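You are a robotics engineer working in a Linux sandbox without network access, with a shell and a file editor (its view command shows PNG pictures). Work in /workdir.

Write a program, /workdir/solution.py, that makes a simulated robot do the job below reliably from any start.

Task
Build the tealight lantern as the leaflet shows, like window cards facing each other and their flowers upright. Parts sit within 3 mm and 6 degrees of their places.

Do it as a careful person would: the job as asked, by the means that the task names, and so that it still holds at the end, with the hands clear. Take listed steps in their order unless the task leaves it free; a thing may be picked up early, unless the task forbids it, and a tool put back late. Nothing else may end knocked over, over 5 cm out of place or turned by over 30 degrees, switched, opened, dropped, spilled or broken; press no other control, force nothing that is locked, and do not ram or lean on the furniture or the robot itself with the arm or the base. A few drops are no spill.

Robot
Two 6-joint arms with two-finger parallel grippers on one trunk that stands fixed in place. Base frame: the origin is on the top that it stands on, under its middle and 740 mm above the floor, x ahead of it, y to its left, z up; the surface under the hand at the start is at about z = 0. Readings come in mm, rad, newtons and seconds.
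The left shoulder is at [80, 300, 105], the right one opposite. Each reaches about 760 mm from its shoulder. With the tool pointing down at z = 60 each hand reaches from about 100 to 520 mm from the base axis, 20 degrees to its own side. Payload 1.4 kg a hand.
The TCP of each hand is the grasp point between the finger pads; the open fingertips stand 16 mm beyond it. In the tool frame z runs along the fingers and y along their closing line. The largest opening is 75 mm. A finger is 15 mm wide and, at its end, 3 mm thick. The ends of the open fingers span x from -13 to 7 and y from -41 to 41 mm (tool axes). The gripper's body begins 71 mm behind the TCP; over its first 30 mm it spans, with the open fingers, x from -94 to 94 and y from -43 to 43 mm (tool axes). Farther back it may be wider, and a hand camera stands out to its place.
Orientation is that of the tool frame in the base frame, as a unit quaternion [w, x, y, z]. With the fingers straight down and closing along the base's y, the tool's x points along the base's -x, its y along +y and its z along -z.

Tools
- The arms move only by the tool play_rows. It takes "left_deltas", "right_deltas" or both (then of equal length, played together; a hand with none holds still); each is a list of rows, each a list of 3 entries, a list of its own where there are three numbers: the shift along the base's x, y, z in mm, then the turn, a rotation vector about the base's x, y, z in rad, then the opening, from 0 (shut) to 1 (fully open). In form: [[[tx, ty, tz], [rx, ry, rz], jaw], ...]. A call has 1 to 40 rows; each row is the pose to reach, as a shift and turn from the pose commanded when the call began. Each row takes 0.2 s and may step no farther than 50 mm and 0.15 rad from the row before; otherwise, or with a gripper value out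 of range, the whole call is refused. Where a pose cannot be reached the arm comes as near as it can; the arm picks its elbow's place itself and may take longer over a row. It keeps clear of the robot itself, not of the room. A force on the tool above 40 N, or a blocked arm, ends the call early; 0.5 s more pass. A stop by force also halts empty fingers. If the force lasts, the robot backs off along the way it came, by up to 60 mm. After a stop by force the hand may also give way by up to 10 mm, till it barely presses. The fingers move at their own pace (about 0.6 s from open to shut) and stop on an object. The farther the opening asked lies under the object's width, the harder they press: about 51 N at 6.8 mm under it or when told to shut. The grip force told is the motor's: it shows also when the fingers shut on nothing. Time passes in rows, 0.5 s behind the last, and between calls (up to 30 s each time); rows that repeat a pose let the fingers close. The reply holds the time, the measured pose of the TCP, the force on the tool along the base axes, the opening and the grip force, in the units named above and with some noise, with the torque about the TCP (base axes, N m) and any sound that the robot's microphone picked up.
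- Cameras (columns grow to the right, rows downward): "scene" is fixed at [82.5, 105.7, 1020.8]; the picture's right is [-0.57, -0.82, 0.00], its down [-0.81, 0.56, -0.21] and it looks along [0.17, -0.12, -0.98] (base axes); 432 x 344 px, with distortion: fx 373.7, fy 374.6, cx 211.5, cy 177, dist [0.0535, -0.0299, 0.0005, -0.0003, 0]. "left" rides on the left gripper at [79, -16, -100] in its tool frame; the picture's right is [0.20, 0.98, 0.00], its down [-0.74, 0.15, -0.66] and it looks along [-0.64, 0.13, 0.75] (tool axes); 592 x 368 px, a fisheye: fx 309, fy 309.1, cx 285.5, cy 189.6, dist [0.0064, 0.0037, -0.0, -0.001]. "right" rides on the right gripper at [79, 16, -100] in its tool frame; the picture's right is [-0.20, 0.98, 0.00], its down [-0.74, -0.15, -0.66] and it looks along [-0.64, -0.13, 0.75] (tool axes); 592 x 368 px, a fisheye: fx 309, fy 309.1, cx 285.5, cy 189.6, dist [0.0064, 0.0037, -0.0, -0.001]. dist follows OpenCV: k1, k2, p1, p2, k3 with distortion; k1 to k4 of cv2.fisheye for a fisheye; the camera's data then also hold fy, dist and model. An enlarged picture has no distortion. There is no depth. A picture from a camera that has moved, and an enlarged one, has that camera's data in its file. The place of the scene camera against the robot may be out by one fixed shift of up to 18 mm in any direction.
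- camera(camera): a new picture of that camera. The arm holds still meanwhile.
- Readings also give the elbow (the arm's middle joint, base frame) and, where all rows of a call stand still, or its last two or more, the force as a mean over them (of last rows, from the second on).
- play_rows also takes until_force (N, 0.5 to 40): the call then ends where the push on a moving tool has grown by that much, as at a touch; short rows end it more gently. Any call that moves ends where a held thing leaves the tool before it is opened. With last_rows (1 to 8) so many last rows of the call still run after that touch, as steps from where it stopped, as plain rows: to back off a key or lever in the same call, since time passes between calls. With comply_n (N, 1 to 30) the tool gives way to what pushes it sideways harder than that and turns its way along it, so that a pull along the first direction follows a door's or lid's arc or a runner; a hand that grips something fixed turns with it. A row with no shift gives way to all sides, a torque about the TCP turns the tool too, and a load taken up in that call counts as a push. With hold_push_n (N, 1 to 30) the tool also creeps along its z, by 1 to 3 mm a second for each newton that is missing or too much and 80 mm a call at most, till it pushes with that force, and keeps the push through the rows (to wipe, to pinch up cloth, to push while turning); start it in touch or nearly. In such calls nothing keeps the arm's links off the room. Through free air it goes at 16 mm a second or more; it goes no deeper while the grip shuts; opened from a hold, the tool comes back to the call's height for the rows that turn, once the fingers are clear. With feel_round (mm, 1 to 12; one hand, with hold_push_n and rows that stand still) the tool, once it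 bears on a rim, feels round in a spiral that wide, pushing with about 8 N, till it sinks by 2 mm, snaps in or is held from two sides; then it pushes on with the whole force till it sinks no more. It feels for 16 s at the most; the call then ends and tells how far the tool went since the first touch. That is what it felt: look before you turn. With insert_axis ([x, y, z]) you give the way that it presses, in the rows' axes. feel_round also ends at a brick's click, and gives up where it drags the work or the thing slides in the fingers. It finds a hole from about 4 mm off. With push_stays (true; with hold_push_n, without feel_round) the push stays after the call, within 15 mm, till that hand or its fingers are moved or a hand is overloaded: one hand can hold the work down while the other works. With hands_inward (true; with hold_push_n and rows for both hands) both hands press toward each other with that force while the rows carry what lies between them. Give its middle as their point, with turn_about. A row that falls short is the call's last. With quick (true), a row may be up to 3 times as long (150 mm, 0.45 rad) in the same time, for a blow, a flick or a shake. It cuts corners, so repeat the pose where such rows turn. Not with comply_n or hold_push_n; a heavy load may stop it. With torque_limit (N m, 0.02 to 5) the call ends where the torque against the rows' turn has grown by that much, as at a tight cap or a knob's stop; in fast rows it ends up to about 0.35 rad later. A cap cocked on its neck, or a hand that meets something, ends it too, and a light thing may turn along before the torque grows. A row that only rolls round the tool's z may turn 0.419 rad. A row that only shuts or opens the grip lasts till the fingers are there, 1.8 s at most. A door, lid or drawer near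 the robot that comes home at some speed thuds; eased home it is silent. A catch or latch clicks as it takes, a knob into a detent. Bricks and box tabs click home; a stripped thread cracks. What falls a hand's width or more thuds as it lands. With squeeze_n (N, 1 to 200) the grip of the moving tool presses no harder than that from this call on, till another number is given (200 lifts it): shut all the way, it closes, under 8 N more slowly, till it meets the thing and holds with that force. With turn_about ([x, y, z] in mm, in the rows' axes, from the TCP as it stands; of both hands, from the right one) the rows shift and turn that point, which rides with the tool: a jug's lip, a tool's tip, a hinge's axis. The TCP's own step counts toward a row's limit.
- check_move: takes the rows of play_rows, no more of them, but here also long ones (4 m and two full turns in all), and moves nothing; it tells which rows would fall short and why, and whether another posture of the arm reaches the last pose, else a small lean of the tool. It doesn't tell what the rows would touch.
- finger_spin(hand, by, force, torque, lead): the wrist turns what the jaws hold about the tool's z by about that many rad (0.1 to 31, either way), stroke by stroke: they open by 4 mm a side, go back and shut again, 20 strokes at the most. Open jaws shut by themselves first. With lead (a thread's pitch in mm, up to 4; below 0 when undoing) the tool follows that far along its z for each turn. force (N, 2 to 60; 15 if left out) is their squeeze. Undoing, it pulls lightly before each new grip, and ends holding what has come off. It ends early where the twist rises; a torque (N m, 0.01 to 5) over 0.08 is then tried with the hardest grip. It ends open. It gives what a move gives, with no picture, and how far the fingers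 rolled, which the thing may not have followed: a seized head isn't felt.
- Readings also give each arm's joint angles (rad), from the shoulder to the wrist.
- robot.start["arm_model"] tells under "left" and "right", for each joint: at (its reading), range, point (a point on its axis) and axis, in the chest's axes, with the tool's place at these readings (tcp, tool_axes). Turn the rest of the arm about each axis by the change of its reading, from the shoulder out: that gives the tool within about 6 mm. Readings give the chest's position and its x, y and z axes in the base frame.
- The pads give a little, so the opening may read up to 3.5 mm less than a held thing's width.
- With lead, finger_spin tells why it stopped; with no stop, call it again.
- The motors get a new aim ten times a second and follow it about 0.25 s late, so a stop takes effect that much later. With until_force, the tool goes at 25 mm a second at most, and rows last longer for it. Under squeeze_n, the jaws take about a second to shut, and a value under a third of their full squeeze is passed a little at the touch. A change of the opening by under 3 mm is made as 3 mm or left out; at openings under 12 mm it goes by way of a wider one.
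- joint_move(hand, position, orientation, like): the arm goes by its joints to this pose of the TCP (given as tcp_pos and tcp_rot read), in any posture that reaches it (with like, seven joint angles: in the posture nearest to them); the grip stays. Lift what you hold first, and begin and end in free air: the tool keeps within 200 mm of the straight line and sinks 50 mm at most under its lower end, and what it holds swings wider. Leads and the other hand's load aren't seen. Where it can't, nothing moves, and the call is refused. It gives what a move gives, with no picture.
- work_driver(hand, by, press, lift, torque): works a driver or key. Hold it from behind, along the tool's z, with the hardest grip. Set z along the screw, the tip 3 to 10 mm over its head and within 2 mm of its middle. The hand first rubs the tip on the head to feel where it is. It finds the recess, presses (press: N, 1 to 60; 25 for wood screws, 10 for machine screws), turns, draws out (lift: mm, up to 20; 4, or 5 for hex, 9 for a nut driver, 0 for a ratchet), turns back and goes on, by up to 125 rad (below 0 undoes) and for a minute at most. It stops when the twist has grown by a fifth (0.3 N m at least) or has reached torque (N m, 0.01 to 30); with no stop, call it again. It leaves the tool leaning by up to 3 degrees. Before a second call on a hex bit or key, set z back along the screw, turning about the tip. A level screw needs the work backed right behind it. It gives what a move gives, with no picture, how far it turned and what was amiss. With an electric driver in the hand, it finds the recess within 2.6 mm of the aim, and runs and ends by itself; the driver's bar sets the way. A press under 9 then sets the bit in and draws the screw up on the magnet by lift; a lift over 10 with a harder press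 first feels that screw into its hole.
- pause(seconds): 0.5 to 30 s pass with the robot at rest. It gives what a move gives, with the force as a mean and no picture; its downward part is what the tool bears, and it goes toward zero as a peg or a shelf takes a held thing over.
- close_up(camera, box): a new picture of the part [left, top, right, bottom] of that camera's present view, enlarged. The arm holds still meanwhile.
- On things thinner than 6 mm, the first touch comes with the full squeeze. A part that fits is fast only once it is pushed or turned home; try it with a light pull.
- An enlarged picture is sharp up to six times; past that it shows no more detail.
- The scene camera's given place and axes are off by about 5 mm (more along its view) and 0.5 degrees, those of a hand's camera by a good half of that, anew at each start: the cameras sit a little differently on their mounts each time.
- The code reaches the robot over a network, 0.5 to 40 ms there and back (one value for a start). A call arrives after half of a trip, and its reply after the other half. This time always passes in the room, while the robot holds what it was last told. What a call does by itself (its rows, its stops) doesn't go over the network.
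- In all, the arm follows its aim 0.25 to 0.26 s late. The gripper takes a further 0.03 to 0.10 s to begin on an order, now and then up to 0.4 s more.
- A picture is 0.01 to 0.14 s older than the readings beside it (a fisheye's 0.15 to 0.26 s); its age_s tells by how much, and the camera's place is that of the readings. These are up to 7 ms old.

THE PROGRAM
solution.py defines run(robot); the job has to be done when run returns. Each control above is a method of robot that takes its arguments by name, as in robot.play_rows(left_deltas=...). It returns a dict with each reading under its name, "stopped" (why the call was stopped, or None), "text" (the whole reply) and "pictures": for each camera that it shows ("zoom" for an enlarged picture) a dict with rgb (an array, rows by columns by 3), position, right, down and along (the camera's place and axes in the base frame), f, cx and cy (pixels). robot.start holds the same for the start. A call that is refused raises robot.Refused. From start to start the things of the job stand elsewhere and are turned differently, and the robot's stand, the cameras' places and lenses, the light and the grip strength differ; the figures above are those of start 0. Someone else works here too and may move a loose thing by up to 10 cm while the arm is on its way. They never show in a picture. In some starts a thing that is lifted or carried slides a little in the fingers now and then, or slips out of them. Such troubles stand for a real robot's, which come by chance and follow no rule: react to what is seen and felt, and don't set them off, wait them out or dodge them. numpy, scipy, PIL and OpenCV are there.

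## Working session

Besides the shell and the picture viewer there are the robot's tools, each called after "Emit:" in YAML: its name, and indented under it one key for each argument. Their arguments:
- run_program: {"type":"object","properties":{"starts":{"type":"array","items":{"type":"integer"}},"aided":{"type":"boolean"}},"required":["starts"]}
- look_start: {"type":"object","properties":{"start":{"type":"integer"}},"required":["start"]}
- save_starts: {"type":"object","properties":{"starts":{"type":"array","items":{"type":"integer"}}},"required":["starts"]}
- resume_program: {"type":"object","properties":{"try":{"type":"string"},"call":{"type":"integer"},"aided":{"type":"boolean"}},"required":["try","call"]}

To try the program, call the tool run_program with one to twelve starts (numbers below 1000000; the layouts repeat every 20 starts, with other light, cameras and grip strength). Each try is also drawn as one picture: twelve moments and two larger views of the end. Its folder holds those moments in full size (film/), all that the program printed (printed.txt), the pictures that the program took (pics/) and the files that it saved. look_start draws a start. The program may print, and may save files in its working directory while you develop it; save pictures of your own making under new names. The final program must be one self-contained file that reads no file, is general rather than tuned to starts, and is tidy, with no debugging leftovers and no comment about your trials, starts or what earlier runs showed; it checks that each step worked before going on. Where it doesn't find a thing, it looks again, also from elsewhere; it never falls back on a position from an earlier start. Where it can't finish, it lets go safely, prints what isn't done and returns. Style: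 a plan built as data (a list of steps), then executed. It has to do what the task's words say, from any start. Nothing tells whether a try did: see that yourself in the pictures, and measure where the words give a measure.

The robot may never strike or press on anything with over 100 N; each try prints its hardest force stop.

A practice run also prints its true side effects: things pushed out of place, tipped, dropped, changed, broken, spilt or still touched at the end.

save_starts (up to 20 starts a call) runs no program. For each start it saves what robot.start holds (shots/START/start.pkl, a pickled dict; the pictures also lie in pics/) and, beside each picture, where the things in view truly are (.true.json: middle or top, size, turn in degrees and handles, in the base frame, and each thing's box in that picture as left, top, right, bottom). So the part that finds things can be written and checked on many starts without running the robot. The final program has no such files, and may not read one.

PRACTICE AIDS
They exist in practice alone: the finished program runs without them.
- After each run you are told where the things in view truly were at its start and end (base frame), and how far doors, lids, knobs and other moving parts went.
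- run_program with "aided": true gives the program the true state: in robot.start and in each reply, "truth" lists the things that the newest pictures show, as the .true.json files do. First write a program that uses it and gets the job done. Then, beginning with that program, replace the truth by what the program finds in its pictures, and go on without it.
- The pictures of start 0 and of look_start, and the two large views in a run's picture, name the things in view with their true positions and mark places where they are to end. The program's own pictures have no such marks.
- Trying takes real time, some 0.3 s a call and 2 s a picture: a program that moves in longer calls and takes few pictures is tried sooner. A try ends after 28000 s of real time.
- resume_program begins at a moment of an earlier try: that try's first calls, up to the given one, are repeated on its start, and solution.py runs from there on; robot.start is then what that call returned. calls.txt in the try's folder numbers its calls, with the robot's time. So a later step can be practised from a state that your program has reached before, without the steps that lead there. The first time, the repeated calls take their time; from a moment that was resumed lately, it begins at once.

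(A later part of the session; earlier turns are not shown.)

```bash
cd /workdir && cat src/d_belief.py src/e_sight.py
```

```text
# ---------------------------------------------------------------- what is known, and how well

class Belief:
    """All small unknowns (errors of the arms, places of the things) as one Gaussian. It is also the fixed ground."""

    pose = np.eye(4)

    def __init__(self):
        self.mean, self.cov = np.zeros(0), np.zeros((0, 0))

    def jacobian(self, point):
        return np.zeros((6, len(self.mean)))

    def learn(self, link, reference, seen, information, pull=0.0):
        """Take in that link lies at the pose seen, given that reference is where it is now believed to be."""
        relative, prior = inverse(reference.pose) @ seen, self.mean
        for _ in range(2):
            T = link.pose
            G = link.jacobian(T[:3, 3]) - reference.jacobian(T[:3, 3])
            gain = self.cov @ G.T @ np.linalg.inv(np.eye(6) + information @ G @ self.cov @ G.T)
            error = difference(reference.pose @ relative, T) + G @ (self.mean - prior)
            self.mean = prior + gain @ (information @ error + pull)
        self.cov = self.cov - gain @ information @ G @ self.cov
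        self.cov = (self.cov + self.cov.T) / 2

    def doubt(self, link, reference, point):
        """The covariance of link's pose against reference, about a point."""
        G = link.jacobian(point) - reference.jacobian(point)
        return G @ self.cov @ G.T


class Unknown:
    """Six entries of the belief."""

    def __init__(self, belief, sigma=0.0, mean=0.0):
        self.belief, self.index = belief, len(belief.mean) + np.arange(6)
        belief.mean = np.r_[belief.mean, np.zeros(6) + mean]
        belief.cov = np.pad(belief.cov, (0, 6))
        self.loosen(sigma)

    @property
    def value(self):
        return self.belief.mean[self.index]

    def loosen(self, sigma):
        self.belief.cov[self.index, self.index] += np.square(sigma)

    def forget(self, sigma, keep=0.0):
        self.belief.mean[self.index] *= keep
        self.belief.cov[self.index] *= keep
        self.belief.cov[:, self.index] *= keep
        self.loosen(np.multiply(sigma, math.sqrt(1 - keep ** 2)))


class Link:
    """A pose that hangs on a parent, known but for a small step about a pivot."""

    def __init__(self, belief, parent, local, sigma, pivot=None):
        self.error = Unknown(belief)
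        self.attach(parent, local, sigma, pivot)

    def attach(self, parent, local, sigma, pivot=None):
        self.parent, self.pivot = parent, local if pivot is None else pivot
        self.rest = inverse(self.pivot) @ local
        self.error.forget(sigma)

    @property
    def local(self):
        step = self.error.value
        return self.pivot @ pose(step[:3], rot(step[3:])) @ self.rest

    @property
    def pose(self):
        return self.parent.pose @ self.local

    def jacobian(self, point):
        """How the belief's entries shift a point that rides on this link, and turn it."""
        G, pivot = self.parent.jacobian(point), self.parent.pose @ self.pivot
        shift, turn = self.error.index[:3], self.error.index[3:]
        G[:3, shift] = G[3:, turn] = pivot[:3, :3]
        G[:3, turn] = np.cross(pivot[:3, :3].T, point - apply(pivot, self.error.value[:3])).T
        return G


class Body(Link):
    """A thing with a shape. play is how far it may have moved unseen; share is how much of it the last look found."""

    def __init__(self, belief, name, shape):
        super().__init__(belief, belief, np.eye(4), 0.0)
        self.name, self.shape = name, shape
        self.known, self.play, self.share = False, np.zeros(6), 0.0

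    def put(self, parent, local, sigma=0.0, play=np.zeros(6), pivot=None):
        self.attach(parent, local, sigma, pivot)
        self.known, self.play = True, np.array(play)

    @property
    def middle(self):
        return apply(self.pose, self.shape.middle)


class Tool:
    """Where a hand truly is: its joints as read, with their offsets, sag and backlash, on a stand that is a little off."""

    MASSES = np.array([1.47, 0.98, 0.47, 0.4, 0.6])
    SLOP = np.array([1.5, 0.8, 0.8, 0.8, 1.2, 1.5]) * 1e-3

    def __init__(self, belief, chain):
        self.chain = chain
        self.stand = Link(belief, belief, np.eye(4), (7, 7, 7, 0.008, 0.02, 0.005), pose(chain.points[0]))
        self.offset = Unknown(belief, 0.03)
        self.sag = Unknown(belief, np.array([0, 1, 1, 2, 4, 4]) * 1e-3, np.array([0, 0.5, 1, 4, 8, 4]) * 1e-3)
        self.backlash = Unknown(belief, 1e-3, np.array([2.5, 0.6, 0.6, 0.6, 1.5, 2]) * 1e-3)
        self.slop = Unknown(belief, self.SLOP)
        self.read = self.load = self.side = np.zeros(6)

    def set_reading(self, read, moved):
        """Note new joint angles, and for each joint the way it moved last (0 if it stayed)."""
        self.slop.forget(self.SLOP, math.exp(-np.abs(read - self.read).max() / 0.1))
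        self.slop.loosen(0.7e-3 * (moved != 0) + 0.5 * np.abs(self.backlash.value) * (moved * self.side < 0))
        self.read, self.side, self.load = read, np.where(moved, moved, self.side), self.load_at(read)

    def load_at(self, joints):
        """The torque of the arm's weight on each joint, N m."""
        T, points, axes = self.chain.frames(joints)
        centres = np.vstack([(points[1:4] + points[2:5]) / 2, points[5], apply(T, (-44, 0, -90))])
        moments = [self.MASSES[max(j - 1, 0):] @ (centres[max(j - 1, 0):] - points[j]) for j in range(6)]
        return (np.cross(moments, -Z) * axes).sum(1) * 9.81e-3

    def reading_for(self, joints, side):
        return joints - self.offset.value - self.sag.value * self.load_at(joints) + self.backlash.value * side - self.slop.value

    @property
    def joints(self):
        return self.read + self.offset.value + self.sag.value * self.load - self.backlash.value * self.side + self.slop.value

    @property
    def pose(self):
        return self.pose_at(self.joints)

    def pose_at(self, joints):
        return self.stand.pose @ self.chain.forward(joints)

    def solve(self, goal, seed=None, margin=0.0):
        """The true joint angles for a true pose, or None if the motors would come too near their ends."""
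        joints = self.chain.solve(inverse(self.stand.pose) @ goal, seed, -1.0)
        return joints if joints is not None and self.chain.slack(joints - self.offset.value) >= margin else None

    def motion(self, point):
        """How each joint shifts a point that rides on the tool, and turns it."""
        stand, (_, points, axes) = self.stand.pose, self.chain.frames(self.joints)
        axes = axes @ stand[:3, :3].T
        return np.vstack([np.cross(axes, point - apply(stand, points)).T, axes.T])

    def jacobian(self, point):
        G, J = self.stand.jacobian(point), self.motion(point)
        for unknown, factor in ((self.offset, 1), (self.slop, 1), (self.sag, self.load), (self.backlash, -self.side)):
            G[:, unknown.index] = J * factor
        return G


# ---------------------------------------------------------------- seeing

OPPONENT = np.array([[1 / 3, 1 / 3, 1 / 3], [0.9, 0, -0.9], [-0.65, 1.3, -0.65]]).T
Marks = namedtuple("Marks", "points pixels normals contrast lines")
Match = namedtuple("Match", "pose information pull score share")


class Picture:
    """A fisheye or pinhole picture, in brightness and two opponent colours."""

    def __init__(self, data):
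        self.size = np.array(data["rgb"].shape[1::-1])
        self.focal = np.array([data["f"], data.get("fy", data["f"])])
        self.centre = np.array([data["cx"], data["cy"]]) - 0.5
        self.fisheye = data["dist"] if data.get("model") == "fisheye" else None
        axes = np.array([data["right"], data["down"], data["along"]]).T
        self.place = pose(data["position"], Rotation.from_matrix(axes).as_matrix())
        self.colours = cv2.GaussianBlur((data["rgb"] @ OPPONENT).astype(np.float32), (0, 0), 0.7)

    def bend(self, angle):
        return angle * (1 + sum(k * angle ** (2 * i + 2) for i, k in enumerate(self.fisheye)))

    def project(self, points):
        if self.fisheye is None:
            return points[:, :2] / np.maximum(points[:, 2:], 1e-3) * self.focal + self.centre
        radius = np.hypot(points[:, 0], points[:, 1]) + 1e-9
        scale = self.bend(np.minimum(np.arctan2(radius, points[:, 2]), 1.5)) / radius
        return points[:, :2] * scale[:, None] * self.focal + self.centre

    def rays(self, pixels):
        flat = (pixels - self.centre) / self.focal
        if self.fisheye is None:
            return unit(np.c_[flat, np.ones(len(flat))])
        angle = radius = np.hypot(*flat.T) + 1e-9
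        for _ in range(4):
            angle = angle * radius / self.bend(angle)
        return np.c_[flat * (np.sin(angle) / radius)[:, None], np.cos(angle)]

    def holds(self, pixels):
        return ((pixels > 3) & (pixels < self.size - 4)).all(1)

    def sample(self, pixels):
        return cv2.remap(self.colours, pixels.astype(np.float32), None, cv2.INTER_LINEAR, borderMode=cv2.BORDER_REPLICATE)

    def steps(self, marks, reach):
        """Colour steps across each mark, pixel by pixel: their exact offsets, and how like the expected step they are."""
        offsets = np.arange(-reach - 2, reach + 3)
        across = marks.pixels[:, None] + offsets[:, None] * marks.normals[:, None]
        along = (marks.normals[:, ::-1] * (1, -1))[:, None]
        profile = sum(self.sample(across + k * along) for k in (-1.5, 0, 1.5)) / 3
        change = profile[:, 2:] - profile[:, :-2]
        wanted = (change * unit(marks.contrast)[:, None]).sum(2)
        before, here, after = wanted[:, :-2], wanted[:, 1:-1], wanted[:, 2:]
        strength = np.clip((here - 3) / (0.25 * np.linalg.norm(marks.contrast, axis=1, keepdims=True)), 0, 1)
        likeness = np.clip((here / (np.linalg.norm(change[:, 1:-1], axis=2) + 1e-6) - 0.3) / 0.4, 0, 1)
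        fraction = np.clip(0.5 * (before - after) / np.minimum(before - 2 * here + after, -1e-6), -0.5, 0.5)
        glare = 0.23 * np.tanh(marks.contrast[:, :1] / 40)
        return offsets[2:-2] + fraction + glare, strength * likeness * ((here > before) & (here >= after))


def cast(scene, origin, rays):
    """The depth and the colour that rays meet in a scene of (shape, pose)."""
    depth, colour = np.full(len(rays), np.inf), np.tile(np.array(PAINT["room"][0], float), (len(rays), 1))
    for shape, T in scene:
        start, ways = (origin - T[:3, 3]) @ T[:3, :3], rays @ T[:3, :3]
        near, far, _, _ = shape.bounds.span(start, ways)
        some = np.nonzero((near < far) & (far > 0) & (near < depth))[0]
        for solid in shape.solids if len(some) else ():
            hit, paint = solid.cast(start, ways[some])
            nearer = hit < depth[some]
            depth[some[nearer]], colour[some[nearer]] = hit[nearer], paint[nearer]
    return depth, colour


def outline(picture, camera, shape, T, others):
    """Marks along the edges of a shape that should show in a picture, with the colour step expected across each."""
    M = inverse(camera) @ T
    eye, edges = inverse(M)[:3, 3], shape.edges
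    starts, spans = edges[:, :3], edges[:, 3:6] - edges[:, :3]
    towards = eye - starts - spans / 2
    fronts = np.c_[(edges[:, 6:9] * towards).sum(1), (edges[:, 9:12] * towards).sum(1)] > 0
    lengths = np.linalg.norm(np.cross(spans, towards), axis=1) / (towards ** 2).sum(1) * picture.focal[0]
    counts = np.ceil(np.minimum(lengths / 4, 1.5 * np.sqrt(lengths))).astype(int) * fronts.any(1)
    edge = np.repeat(np.arange(len(edges)), counts)
    corners = starts[edge] + np.concatenate([(np.arange(n) + 0.5) / max(n, 1) for n in counts])[:, None] * spans[edge]
    inside = picture.holds(picture.project(apply(M, corners)))
    edge, corners = edge[inside], corners[inside]

    ways, outward = unit(spans[edge]), edges[edge, 6:9] + edges[edge, 9:12]
    grazing = unit(np.cross(ways, eye - corners))
    grazing *= np.sign((grazing * outward).sum(1))[:, None]
    points = corners + edges[edge, 12:13] * (np.where(fronts[edge].all(1)[:, None], unit(outward), grazing) - outward)
    pixels = picture.project(apply(M, points))
    normals = unit(picture.project(apply(M, points + 0.1 * ways)) - pixels)[:, ::-1] * (-1, 1)

    sharp = picture.project(apply(M, corners))
    rays = picture.rays(np.vstack([sharp, sharp - 1.8 * normals, sharp + 1.8 * normals])) @ camera[:3, :3].T
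    depth, colour = cast([(shape, T)] + others, camera[:3, 3], rays)
    _, before, after = np.split(colour, 3)
    contrast = (after - before) @ OPPONENT
    shown = (depth[:len(edge)] > np.linalg.norm(corners - eye, axis=1) - 1.0) & (np.linalg.norm(contrast, axis=1) > 22)
    lines = np.cumsum(edges[:, 13]).astype(int)[edge]
    return Marks(apply(T, points[shown]), pixels[shown], normals[shown], contrast[shown], lines[shown])


def mark_jacobian(picture, camera, marks, origin):
    """How a step of the body about origin moves each mark across its edge, in pixels."""
    seen = apply(inverse(camera), marks.points)
    slope = np.transpose([((picture.project(seen + 0.01 * axis) - marks.pixels) * marks.normals).sum(1) / 0.01
                          for axis in camera[:3, :3]])
    return np.c_[slope, np.cross(marks.points - origin, slope)]


def search_step(J, quality, doubt, chance):
    """The step, within the doubt, that puts most marks on colour steps (cross-entropy search)."""
    reach, rows = quality.shape[1] // 2, np.arange(len(J))
    root = np.linalg.cholesky(doubt)
    mean, cov = np.zeros(6), 1.5 * np.eye(6)
    for _ in range(8):
        tries = mean + chance.standard_normal((300, 6)) @ np.linalg.cholesky(cov).T
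        moves = tries @ (J @ root).T
        blur = max(1.0, 0.35 * np.median(moves.std(0)))
        merit = np.minimum(cv2.GaussianBlur(quality, (0, 1), blur, borderType=cv2.BORDER_CONSTANT) * blur * 2.5, 1)
        merit[:, [0, -1]] = 0
        score = merit[rows, np.clip(np.rint(moves).astype(int) + reach, 0, 2 * reach)].mean(1) - 0.002 * (tries ** 2).sum(1)
        best = tries[np.argsort(-score)[:30]]
        mean, cov = best.mean(0), 0.7 * (best - mean).T @ (best - mean) / len(best) + 0.2 * cov
    return root @ mean


def evidence(J, offsets, weights, lines):
    """The information in the marks' offsets, where the marks of one line share an error."""
    rows, weights = np.c_[J, offsets], weights / 0.6 ** 2
    member = (lines == np.unique(lines)[:, None]).astype(float)
    shared = 0.2 ** 2 + 0.1 ** 2 * (member @ (J[:, :3] ** 2).sum(1)) / member.sum(1)
    sums = member @ (rows * weights[:, None])
    total = rows.T @ (rows * weights[:, None]) - sums.T @ (sums / (member @ weights + 1 / shared)[:, None])
    return total[:6, :6], total[:6, 6]


def match_shape(picture, camera, shape, expected, doubt, others):
    """Fit a shape's edges to a picture, near an expected pose. None if too little of it is in view."""
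    doubt = doubt + np.diag([1e-4] * 3 + [1e-8] * 3)
    firmness, chance = np.linalg.inv(doubt), np.random.default_rng(0)
    T, leeway, found = expected, doubt, None
    for _ in range(4):
        marks = outline(picture, camera, shape, T, others)
        if len(marks.lines) < 12:
            return None
        J = mark_jacobian(picture, camera, marks, T[:3, 3])
        spread = np.percentile(np.sqrt(((J @ leeway) * J).sum(1)), 90)
        offsets, quality = picture.steps(marks, int(min(4 + 3 * spread, 90)))
        step = search_step(J, quality, leeway, chance) if spread > 1.2 else np.zeros(6)
        rows = np.arange(len(J))
        tolerance = np.hypot(0.8, 0.2 * np.linalg.norm(J[:, :3], axis=1))[:, None]
        for widening in (2.0, 1.5, 1.2, 1.0):
            weights = quality * np.exp(-0.5 * ((offsets - (J @ step)[:, None]) / (tolerance * widening)) ** 2)
            best = weights.argmax(1)
            information, pull = evidence(J, offsets[rows, best], weights[rows, best], marks.lines)
            step = np.linalg.solve(information + firmness, pull + firmness @ difference(expected, T))
        score = np.minimum(2 * weights[rows, best], 1).sum()
        found = Match(T, information, pull, score, score / len(rows))
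        moved = np.percentile(np.abs(J @ step), 90)
        if moved < 1.5:
            break
        T, leeway = nudged(T, step), leeway * min(0.3 * moved / spread, 0.5) ** 2
    return found


def edge_field(colours, contrast):
    """At each pixel, the direction of a colour step like the contrast, as long as 1 where it is clear."""
    slopes = np.stack([cv2.Sobel(colours, cv2.CV_32F, *order, scale=1 / 8) for order in ((1, 0), (0, 1))], axis=2)
    field = (slopes * unit(contrast)[:, :, None]).sum(3)
    size = np.linalg.norm(field, axis=2)
    likeness = np.clip((size / (np.linalg.norm(slopes, axis=(2, 3)) + 1e-6) - 0.4) / 0.4, 0, 1)
    strength = np.clip(size / (0.15 * np.linalg.norm(contrast, axis=2) + 1), 0, 1)
    return (unit(field) * (likeness * strength)[:, :, None]).astype(np.float32)


def likely_places(picture, camera, shape, floor, reach, turns, backdrop):
    """Poses, within reach (x, y) of the pose floor, at which the picture shows an outline like the shape's top."""
    top, cell = shape.solids[0], 2.0
    level = top.corners[:, 2].max()

    def grid(half_x, half_y):
        x, y = np.meshgrid(np.arange(-half_x, half_x + 1, cell), np.arange(-half_y, half_y + 1, cell))
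        return np.c_[x.ravel(), y.ravel(), np.full(x.size, level)], x.shape

    rim = 2 * math.ceil(shape.radius / 2) + 4
    points, size = grid(reach[0] + rim, reach[1] + rim)
    points = apply(floor, points)
    pixels = picture.project(apply(inverse(camera), points))
    behind = cast(backdrop, camera[:3, 3], unit(points - camera[:3, 3]))[1]
    field = edge_field(picture.sample(pixels.reshape(*size, 2)), ((top.paint[0] - behind) @ OPPONENT).reshape(*size, 3))
    field *= picture.holds(pixels).reshape(*size, 1)

    points, size = grid(rim, rim)
    scores = []
    for turn in turns:
        filled = np.clip(0.5 - top.distance(points @ rot(Z * turn) - Z * 1.5) / cell, 0, 1).reshape(size).astype(np.float32)
        template = np.dstack(np.gradient(cv2.GaussianBlur(filled, (0, 0), 1.0))[::-1])
        scores.append(cv2.matchTemplate(field, template, cv2.TM_CCORR) / np.linalg.norm(template, axis=2).sum())
    score, turn = np.max(scores, axis=0), np.argmax(scores, axis=0)
    places = []
    while len(places) < 4 and score.max() > 0.15:
        row, column = np.unravel_index(score.argmax(), score.shape)
        places.append(floor @ flat_pose(column * cell - reach[0], row * cell - reach[1], 0, turns[turn[row, column]]))
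        cv2.circle(score, (int(column), int(row)), 8, 0.0, -1)
    return places
```

```bash
cd /workdir && cat src/f_arm.py src/g_world.py
```

```text
# ---------------------------------------------------------------- an arm

class Trouble(Exception):
    """A step did not work."""


def between(start, end, count):
    return [start + (end - start) * (i + 1) / count for i in range(count)]


class Arm:
    """One arm with its gripper and camera. Its joints stick, so their aims lead them by a lag that is learnt on the way."""

    JITTER = (0.05, 0.05, 0.05, 7e-4, 7e-4, 3e-4)
    TAP_GAIN = 0.36

    def __init__(self, world, side):
        start, belief = world.robot.start, world.belief
        self.world, self.side = world, side
        self.chain = Chain(start["arm_model"][side], pose(start["chest position"], np.transpose(start["chest axes"])))
        self.aim = np.array(start[side + "_joint angles"])[self.chain.used]
        self.commanded = self.chain.forward(self.aim)
        self.tool = Tool(belief, self.chain)
        self.lens = Picture(start["pictures"][side])
        self.mount = Link(belief, self.tool, inverse(self.commanded) @ self.lens.place, [2.2] * 3 + [0.005] * 3)
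        self.camera = Link(belief, self.mount, np.eye(4), self.JITTER)
        self.gripper = Body(belief, side + " gripper", None)
        self.gripper.put(self.tool, np.eye(4), (0.5, 0.3, 0.5, 0.006, 0.01, 0.006))
        self.lag = {1: np.array([6, 18.5, 11, 14, 12.5, 12]) * 1e-3, -1: np.array([6, 22.5, 19, 14.5, 13, 13]) * 1e-3}
        self.breakaway = {sign: np.array([10, 16, 14, 4, 7, 6]) * 1e-3 for sign in self.lag}
        self.opening = self.jaw = FULL_OPENING
        self.driven, self.in_step, self.held = np.zeros(6), False, None
        self.note(start)

    def note(self, reply):
        read = np.array(reply[self.side + "_joint angles"])[self.chain.used]
        change = read - self.tool.read
        moved = np.where(self.driven, self.driven, np.sign(change) * (np.abs(change) > 1.5e-3))
        if moved.any():
            self.tool.set_reading(np.where(moved, read, self.tool.read), moved)
        self.driven = np.zeros(6)
        self.opening = reply[self.side + "_opening"]
        self.gripper.shape = gripper_shape(round(self.opening * 2) / 2)

    def spheres(self, joints, opening, load=None):
        """Spheres (x, y, z, radius) that fill the arm at these joint angles, with those of a load in the tool's frame."""
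        T, points, _ = self.chain.frames(joints)
        eye = self.mount.pivot[:3, 3]
        stalk = [(*eye + (4, 0, -6), 23)] + [(*point, 14) for point in np.linspace((0, 0, -128), eye + (-20, 0, -20), 4)]
        riding = np.vstack([gripper_spheres(round(opening)), stalk] + ([] if load is None else [load]))
        links = np.vstack([np.linspace(a, b, n, endpoint=False) for a, b, n in zip(points, points[1:], (1, 7, 7, 2, 2))])
        centres = apply(self.tool.stand.pose, np.vstack([apply(T, riding[:, :3]), links[2:]]))
        return np.c_[centres, np.r_[riding[:, 3], np.full(len(links) - 2, 44)]]

    @property
    def load(self):
        return None if self.held is None else np.c_[apply(self.held.local, self.held.shape.beads[:, :3]), self.held.shape.beads[:, 3]]

    def lead(self, way):
        return np.where(way > 0, self.lag[1], -self.lag[-1])

    def jump(self, T):
        """Go by the joints to a pose as the robot reads it; afterwards the commanded pose is known exactly."""
        x, y, z, w = Rotation.from_matrix(T[:3, :3]).as_quat()
        self.world.call("joint_move", hand=self.side, position=T[:3, 3].tolist(), orientation=[w, x, y, z])
        self.commanded, self.aim, self.in_step = T, self.chain.solve(T, self.tool.read, -1.0), True

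    def play(self, aims, way=np.zeros(6), **options):
        """Send one row for each of the joints' aims, more where a row would be too long. Tells whether all were played."""
        poses, last = [self.commanded], self.aim
        for aim in aims:
            step = difference(self.chain.forward(aim), poses[-1])
            poses += [self.chain.forward(q) for q in between(last, aim, int(max(norm(step[:3]) / 46, norm(step[3:]) / 0.14)) + 1)]
            last = aim
        for first in range(1, len(poses), 40):
            steps = [difference(T, self.commanded) for T in poses[first:first + 40]]
            rows = [[step[:3].tolist(), step[3:].tolist(), self.jaw / FULL_OPENING] for step in steps]
            self.driven = way
            if self.world.call("play_rows", **{self.side + "_deltas": rows}, **options)["stopped"]:
                self.aim, self.commanded, self.in_step = self.tool.read, self.chain.forward(self.tool.read), False
                return False
            self.commanded = poses[first + len(steps) - 1]
        self.aim = last
        return True

    def follow(self, path, free=True, **options):
        """Take the joints through true angles, one row each. In free air, learn from where they come to rest."""
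        aims, way, start = [self.aim], np.zeros(6), self.tool.joints
        reached, turned = start, start
        for joints in path:
            go = np.sign(joints - reached) * (np.abs(joints - reached) > 1e-3)
            turned = np.where(go * way < 0, reached, turned)
            way, reached = np.where(go, go, way), np.where(go, joints, reached)
            aims.append(np.where(go, self.tool.reading_for(joints, way) + self.lead(way), aims[-1]))
        done = self.play(aims[1:] + aims[-1:] * 2, way, **options)
        for sign in self.lag if done and free else ():
            trail = (self.aim - self.tool.read) * sign
            self.lag[sign] += 0.4 * np.clip(trail - self.lag[sign], -0.008, 0.008) * ((reached - turned) * sign > 0.012)
        return done

    def line(self, goal):
        """Joint angles along the straight way of the tool to a true pose, about 2 mm apart."""
        start, path = self.tool.pose, [self.tool.joints]
        step = difference(goal, start)
        for part in between(0 * step, step, int(max(norm(step[:3]) / 2, norm(step[3:]) / 0.01)) + 1):
            path.append(self.tool.solve(nudged(start, part), path[-1], -0.02))
            if path[-1] is None:
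                raise Trouble(f"the {self.side} arm cannot reach that far")
        return path[1:]

    def slide(self, goal, pace=3, **options):
        """Move the tool straight to a true pose; a pace of 1 is 10 mm a second."""
        return self.follow(self.line(goal)[::-pace][::-1], **options)

    @property
    def at_ease(self):
        """The aims under which the joints stay where they are with no strain."""
        return self.tool.read + (self.lag[1] - self.lag[-1]) / 2

    def tap(self, change):
        """Turn joints by a few thousandths of a radian each, with one short pull."""
        way = np.sign(change)
        pull = np.abs(way) * self.lead(way) + way * np.where(way > 0, self.breakaway[1], self.breakaway[-1]) + change / self.TAP_GAIN
        self.play([self.at_ease + pull, self.at_ease, self.at_ease], way)

    def learn_tap(self, wanted, achieved):
        for sign, breakaway in self.breakaway.items():
            breakaway += np.clip(0.5 * sign * (wanted - achieved) / self.TAP_GAIN, -0.003, 0.003) * (wanted * sign > 0)

    def set_jaw(self, opening, rows=1, **options):
        self.jaw = float(np.clip(opening, 0, FULL_OPENING))
        self.play([self.aim] * rows, **options)


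# ---------------------------------------------------------------- the things on the table, and looking at them

LYING = np.array([1, 1, 0.03, 4e-4, 4e-4, 0.015])
TURNS = {"holder": 0, "tealight": 0, "base": 4, "post": 4, "frame": 4, "roof": 4, "tulip card": 2, "daisy card": 2}


class World:
    def __init__(self, robot):
        self.robot, self.belief = robot, Belief()
        self.arms = [Arm(self, side) for side in HANDS]
        self.bodies = []
        self.base, self.board = self.add("base"), self.add("board")
        self.loose = [self.add(name) for name in ("holder", "tealight", "frame", "roof")]
        self.room, self.leaflet = self.add("room", ROOM), self.add("leaflet", LEAFLET)
        self.room.put(self.belief, np.eye(4))

    def add(self, name, shape=None):
        self.bodies.append(Body(self.belief, name, shape or SHAPES[name]))
        return self.bodies[-1]

    def named(self, name):
        return [body for body in self.bodies if body.name == name]

    def other(self, arm):
        return self.arms[arm is self.arms[0]]

    def call(self, control, **arguments):
        reply = getattr(self.robot, control)(**arguments)
        for arm in self.arms:
            arm.note(reply)
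        return reply

    def scene(self, *without):
        return [(body.shape, body.pose) for body in [arm.gripper for arm in self.arms] + self.bodies
                if body.known and body not in without]

    def snap(self, arm, points=None):
        """A picture by the hand's camera: all it sees, or an enlargement round some points."""
        if points is None:
            return Picture(self.robot.camera(camera=arm.side)["pictures"][arm.side])
        size = arm.lens.size
        pixels = np.clip(arm.lens.project(apply(inverse(arm.camera.pose), points)), 0, size)
        width = int(np.clip(np.ptp(pixels, axis=0).max() + 24, 100, size.min()))
        left, top = (int(v) for v in np.clip((pixels.min(0) + pixels.max(0) - width) / 2, 0, size - width))
        return Picture(self.robot.close_up(camera=arm.side, box=[left, top, left + width, top + width])["pictures"]["zoom"])

    def match(self, arm, picture, body, play=0.0):
        T = body.pose
        slack = body.jacobian(T[:3, 3])[:, body.error.index] * play
        doubt = self.belief.doubt(body, arm.camera, T[:3, 3]) + slack @ slack.T
        return match_shape(picture, arm.camera.pose, body.shape, T, doubt, self.scene(body))

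    def fit(self, arm, picture, body, thorough=False):
        """Find a body in a picture near where it is expected; thorough also tries farther off, in case it has moved."""
        best, slack = self.match(arm, picture, body), 0.0
        for play in (body.play, 3 * body.play) if thorough and best and body.play.any() else ():
            wider = self.match(arm, picture, body, play)
            if wider and wider.share > max(best.share + 0.04, 0.55) and wider.score > best.score + 4:
                best, slack = wider, play
            if best.share > 0.7:
                break
        body.share = best.share if best else None
        if best and best.share > 0.45:
            body.error.loosen(slack)
            self.belief.learn(body, arm.camera, best.pose, best.information, best.pull)

    def observe(self, arm, picture, focus=()):
        arm.camera.error.forget(arm.JITTER)
        anchors = [self.base, self.board]
        for body in [arm.gripper] * (arm.held is None and picture.fisheye is not None) + anchors + [
                body for body in self.bodies if body not in anchors and len(body.shape.edges)]:
            if body.known:
                self.fit(arm, picture, body, body in focus)

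    def look(self, arm, focus=(), points=None):
        picture = self.snap(arm, points)
        self.observe(arm, picture, focus)
        return picture

    def spot(self, arm, picture, body, floor, reach):
        """The pose at which a picture shows a body lying within reach of the pose floor, or None."""
        camera, matches = arm.camera.pose, []
        backdrop = [(Shape(self.board.shape.solids[0]), shifted(floor, -Z * BOARD_TOP))]
        others = self.scene(body) + ([] if self.board.known else backdrop)
        turns = np.arange(-45, 45, 6) * DEG if TURNS[body.name] else [0.0]
        for T in likely_places(picture, camera, body.shape, floor, reach, turns, backdrop):
            middle = apply(T, body.shape.middle)
            if any(shape.bounds.distance(apply(inverse(place), [middle]))[0] < 5 for shape, place in others
                   if shape in SHAPES.values() and shape is not self.board.shape):
                continue
            sigma = np.array([4, 4, 3, 0.05, 0.05, 0.06 * bool(TURNS[body.name])])
            ray = np.r_[unit(middle - camera[:3, 3]), 0, 0, 0]
            depth = ray @ self.belief.doubt(arm.camera, self.board if self.board.known else self.belief, middle) @ ray
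            matches.append(match_shape(picture, camera, body.shape, T, np.diag(sigma ** 2) + 4 * depth * np.outer(ray, ray), others))
        return max((m for m in matches if m and m.share > 0.6 and m.score > 20), key=lambda m: m.share * m.score, default=None)
```

```bash
cd /workdir && cat src/h_route.py src/i_find.py
```

```text
# ---------------------------------------------------------------- getting about

LEVERS = np.array([350, 350, 300, 220, 180, 90.0])
SAFE_GAP = 16.0


def sphere_gaps(spheres, others):
    return (cdist(spheres[:, :3], others[:, :3]) - others[:, 3]).min(1) - spheres[:, 3]


def clearance(arm, path, opening, load, scene, keep_off=None):
    """For each posture of a path, the least gap to a scene, to the arm's own upper part and to the spheres keep_off."""
    postures = [arm.spheres(joints, opening, load) for joints in path]
    spheres = np.vstack(postures)
    gaps = np.min([shape.distance(apply(inverse(T), spheres[:, :3])) for shape, T in scene], axis=0) - spheres[:, 3]
    if keep_off is not None:
        gaps = np.minimum(gaps, sphere_gaps(spheres, keep_off) - 15)
    column = [(*arm.chain.points[0][:2], z, 50) for z in (30, 90)]
    own = [sphere_gaps(posture[:-17], np.vstack([posture[-17:-11], column])).min() + 10 for posture in postures]
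    return np.minimum(gaps.reshape(len(path), -1).min(1), own)


def obstacles(world, *without):
    return world.scene(*without, *[arm.gripper for arm in world.arms], *[arm.held for arm in world.arms])


def occupied(arm):
    return arm.spheres(arm.tool.joints, arm.opening, arm.load)


def steps_between(start, end, length):
    return between(start, end, int(norm((end - start) * LEVERS) / length) + 1)


def route(arm, goal):
    """Corners of a free way in joint space, found on a growing random road map."""
    start, chance = arm.tool.joints, np.random.default_rng(0)
    gaps = functools.partial(clearance, arm, opening=max(arm.opening, arm.jaw), load=arm.load, scene=obstacles(arm.world),
                             keep_off=occupied(arm.world.other(arm)))
    nodes, checked, end_gaps = [start, goal], {}, gaps([start, goal])

    def is_free(a, b):
        if (a, b) not in checked:
            path = np.array(steps_between(nodes[a], nodes[b], 12))
            needed = (end_gaps - 3 + 0.1 * cdist(path * LEVERS, np.array(nodes[:2]) * LEVERS)).min(1)
            checked[a, b] = checked[b, a] = (gaps(path) >= np.minimum(needed, SAFE_GAP)).all()
        return checked[a, b]

    for scatter in (0.08, 0.15, 0.25, 0.35, 0.5):
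        for _ in range(50):
            node = start + np.clip(chance.uniform(-0.2, 1.2), 0, 1) * (goal - start) + scatter * chance.standard_normal(6)
            if arm.chain.slack(node - arm.tool.offset.value) > 0.03 and gaps([node])[0] > SAFE_GAP + 4:
                nodes.append(node)
        costs = cdist(np.array(nodes) * LEVERS, np.array(nodes) * LEVERS) + 15
        for _ in range(60):
            for pair in (pair for pair, free in checked.items() if not free):
                costs[pair] = np.inf
            previous, way = dijkstra(costs, indices=1, return_predecessors=True)[1], [0]
            while previous[way[-1]] >= 0:
                way.append(previous[way[-1]])
            if len(way) == 1:
                break
            if all(is_free(a, b) for a, b in zip(way, way[1:])):
                return [nodes[i] for i in way]
    raise Trouble(f"no free way for the {arm.side} arm")


def travel(arm, goal):
    """Take the arm through free air to true joint angles."""
    if not arm.in_step:
        arm.jump(arm.chain.forward(arm.tool.read))
    if norm((goal - arm.tool.joints) * LEVERS) < 3:
        return
    corners, path = route(arm, goal), []
    for start, end in zip(corners, corners[1:]):
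        path += steps_between(start, end, 28) + [end]
    if not arm.follow(path):
        raise Trouble(f"the {arm.side} arm was stopped on its way")


def resting_pose(arm):
    x, y, _ = arm.chain.points[0]
    return tool_pose((x + 280, y + np.sign(y) * 30, 215), 0, 25 * DEG)


def park(arm):
    travel(arm, arm.tool.solve(resting_pose(arm)))


def vantages(arm, points, distances, prefer=lambda way: 0.0, keep_off=None, scene=None):
    """True joint angles from which the hand's camera sees some points well, the best first."""
    world, middle, found = arm.world, np.mean(points, axis=0), []
    scene = world.scene(arm.gripper) if scene is None else scene
    keep_off = occupied(world.other(arm)) if keep_off is None else keep_off
    solid, mount = obstacles(world), arm.mount.local
    for heading, lean, aside, distance in itertools.product(range(-160, 161, 20), (5, 20, 35, 50), (20, 32), distances):
        way = tool_pose((0, 0, 0), heading * DEG, (lean + aside) * DEG)[:3, 2]
        T = tool_pose(middle - distance * way, heading * DEG, lean * DEG) @ pose(-mount[:3, 3])
        joints = arm.tool.solve(T, margin=0.06) if T[2, 3] > 100 else None
        if joints is not None and clearance(arm, [joints], FULL_OPENING, None, solid, keep_off)[0] > SAFE_GAP + 4:
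            eye = (T @ mount)[:3, 3]
            depth = cast(scene + [(gripper_shape(FULL_OPENING), T)], eye, unit(points - eye))[0]
            seen = (depth > np.linalg.norm(points - eye, axis=1) - 2) & arm.lens.holds(arm.lens.project(apply(inverse(T @ mount), points)))
            found.append((seen.mean() + prefer(way) - distance / 1000 - norm((joints - arm.tool.joints) * LEVERS) / 4000, joints))
    return [joints for _, joints in sorted(found, key=lambda entry: -entry[0])]


# ---------------------------------------------------------------- finding the things

SEEN = 0.55


def is_seen(body):
    return body.known and (body.share or 0) > SEEN


def overviews(arm):
    """Postures high over everything that look down towards the middle of the table."""
    x, y, _ = arm.chain.points[0]
    side = np.sign(y)
    for ahead, inward, heading in ((150, 80, 55), (230, 0, 60), (120, 140, 35), (150, 150, 70)):
        postures = (arm.tool.solve(tool_pose((x + ahead, y - side * inward, 200), -side * heading * DEG, lean * DEG), margin=0.03)
                    for lean in range(10, 45, 3))
        yield from itertools.islice((joints for joints in postures if joints is not None), 1)


def find_base(world, arm):
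    """Find the base from afar, which also tells how far off this arm's readings are."""
    for joints in overviews(arm):
        arm.follow(steps_between(arm.tool.joints, joints, 35))
        picture = world.snap(arm)
        world.fit(arm, picture, arm.gripper)
        found = world.spot(arm, picture, world.base, pose((300, 0, BOARD_TOP)), (160, 260))
        if found:
            if not world.base.known:
                lay_out(world, flat_pose(*found.pose[:2, 3], BOARD_TOP, wrap(yaw_of(found.pose), math.pi / 2)))
            learn_match(world, arm, world.base, found)
            world.observe(arm, picture)
            return picture
    raise Trouble("the base is not to be seen")


def lay_out(world, base):
    """Expect the board round the base, and a post or a card in each of its stands."""
    world.board.put(world.belief, base @ inverse(BASE_ON_BOARD), (30, 30, 0.01, 1e-5, 1e-5, 0.1))
    world.base.put(world.board, BASE_ON_BOARD, LYING, LYING)
    world.leaflet.put(world.board, np.eye(4))
    for name, stands, play in (("post", POST_STANDS, (0.3, 0.3, 0.1, 0.01, 0.01, 0.03)),
                               ("card", CARD_STANDS, (0.5, 0.7, 0.1, 0.002, 0.025, 0.01))):
        for place in stands:
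            world.add(name).put(world.board, flat_pose(*place, STAND_FLOOR), play, play)


def learn_match(world, arm, body, found):
    """Take in a match, whichever of the body's like sides it has turned forward."""
    turn = yaw_of(inverse(found.pose) @ body.pose)
    turn -= wrap(turn, 2 * math.pi / TURNS[body.name]) if TURNS[body.name] else 0
    world.belief.learn(body, arm.camera, found.pose @ flat_pose(0, 0, 0, turn), found.information, found.pull)
    body.share = found.share


def spot_loose(world, arm, picture, body):
    """Search a picture for a loose part, on and round the board."""
    found = world.spot(arm, picture, body, world.board.pose @ pose(Z * BOARD_TOP), (220, 470))
    if not found:
        return False
    local = inverse(world.board.pose) @ found.pose
    local = flat_pose(*local[:2, 3], BOARD_TOP, yaw_of(local))
    play = 2 * LYING * (1, 1, 1, 1, 1, bool(TURNS[body.name]))
    if (np.abs(local[:2, 3]) > world.board.shape.high[:2] - 8).any():
        play = play + (0, 0, 2, 0.05, 0.05, 0)
    body.put(world.board, local, 3 * play, play)
    learn_match(world, arm, body, found)
    return True


def search_picture(world, arm, picture, focus=()):
    """Search a wide picture for the loose parts that are not yet found or not where they were."""
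    sort_cards(world, arm, picture)
    for body in world.loose:
        if not body.known or body.parent is world.board and body.share is not None and body.share < (SEEN if body in focus else 0.3):
            spot_loose(world, arm, picture, body)


def look_round(world, arm, focus=()):
    search_picture(world, arm, world.look(arm, focus), focus)


def nearest_arm(world, point):
    return min(world.arms, key=lambda arm: norm(arm.chain.points[0] - point))


def find_loose(world, body):
    """Look for a loose part from one place after another, first round where it was last."""
    places = [(x, y, BOARD_TOP) for x in (90, -70) for y in (0, 290, -290, 140, -140)]
    if body.known:
        last = apply(inverse(world.board.pose), body.pose[:3, 3]) * (1, 1, 0) + Z * BOARD_TOP
        places = sorted([last] + places, key=lambda place: norm(place - last))
    body.known = False
    for place in places:
        points = apply(world.board.pose, place + rectangle(110, 110, 20))
        arm = nearest_arm(world, points.mean(0))
        for joints in vantages(arm, points, (260, 320))[:1]:
            arm.jaw = FULL_OPENING
            travel(arm, joints)
            look_round(world, arm)
        if body.known:
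            return
    raise Trouble(f"the {body.name} is not to be seen")


def sort_cards(world, arm, picture):
    """Tell by their colour which of the cards in a picture are tulips and which are daisies."""
    for card in world.named("card"):
        shares = {}
        for name in CARDS:
            card.shape = SHAPES[name]
            found = world.match(arm, picture, card)
            shares[name] = found.share if found else 0.0
        worse, better = sorted(CARDS, key=shares.get)
        card.shape = SHAPES[better]
        if shares[better] > max(0.75, shares[worse] + 0.3):
            card.name = better


def find_card(world, card):
    points = apply(card.pose, [(0, y, z) for y in (-35, 0, 35) for z in (40, CARD_HEIGHT)])
    arm = nearest_arm(world, card.middle)
    for joints in vantages(arm, points, (220, 280), lambda way: min(abs(way[0]), 0.5))[:12:4]:
        travel(arm, joints)
        look_round(world, arm)
        if card.name in CARDS:
            return
    raise Trouble("the window cards cannot be told apart")


def survey(world):
    for arm in world.arms:
        arm.jump(resting_pose(arm))
    for arm in world.arms:
        search_picture(world, arm, find_base(world, arm))
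    while world.named("card"):
        find_card(world, world.named("card")[0])
    for body in world.loose:
        if not body.known:
            find_loose(world, body)
```

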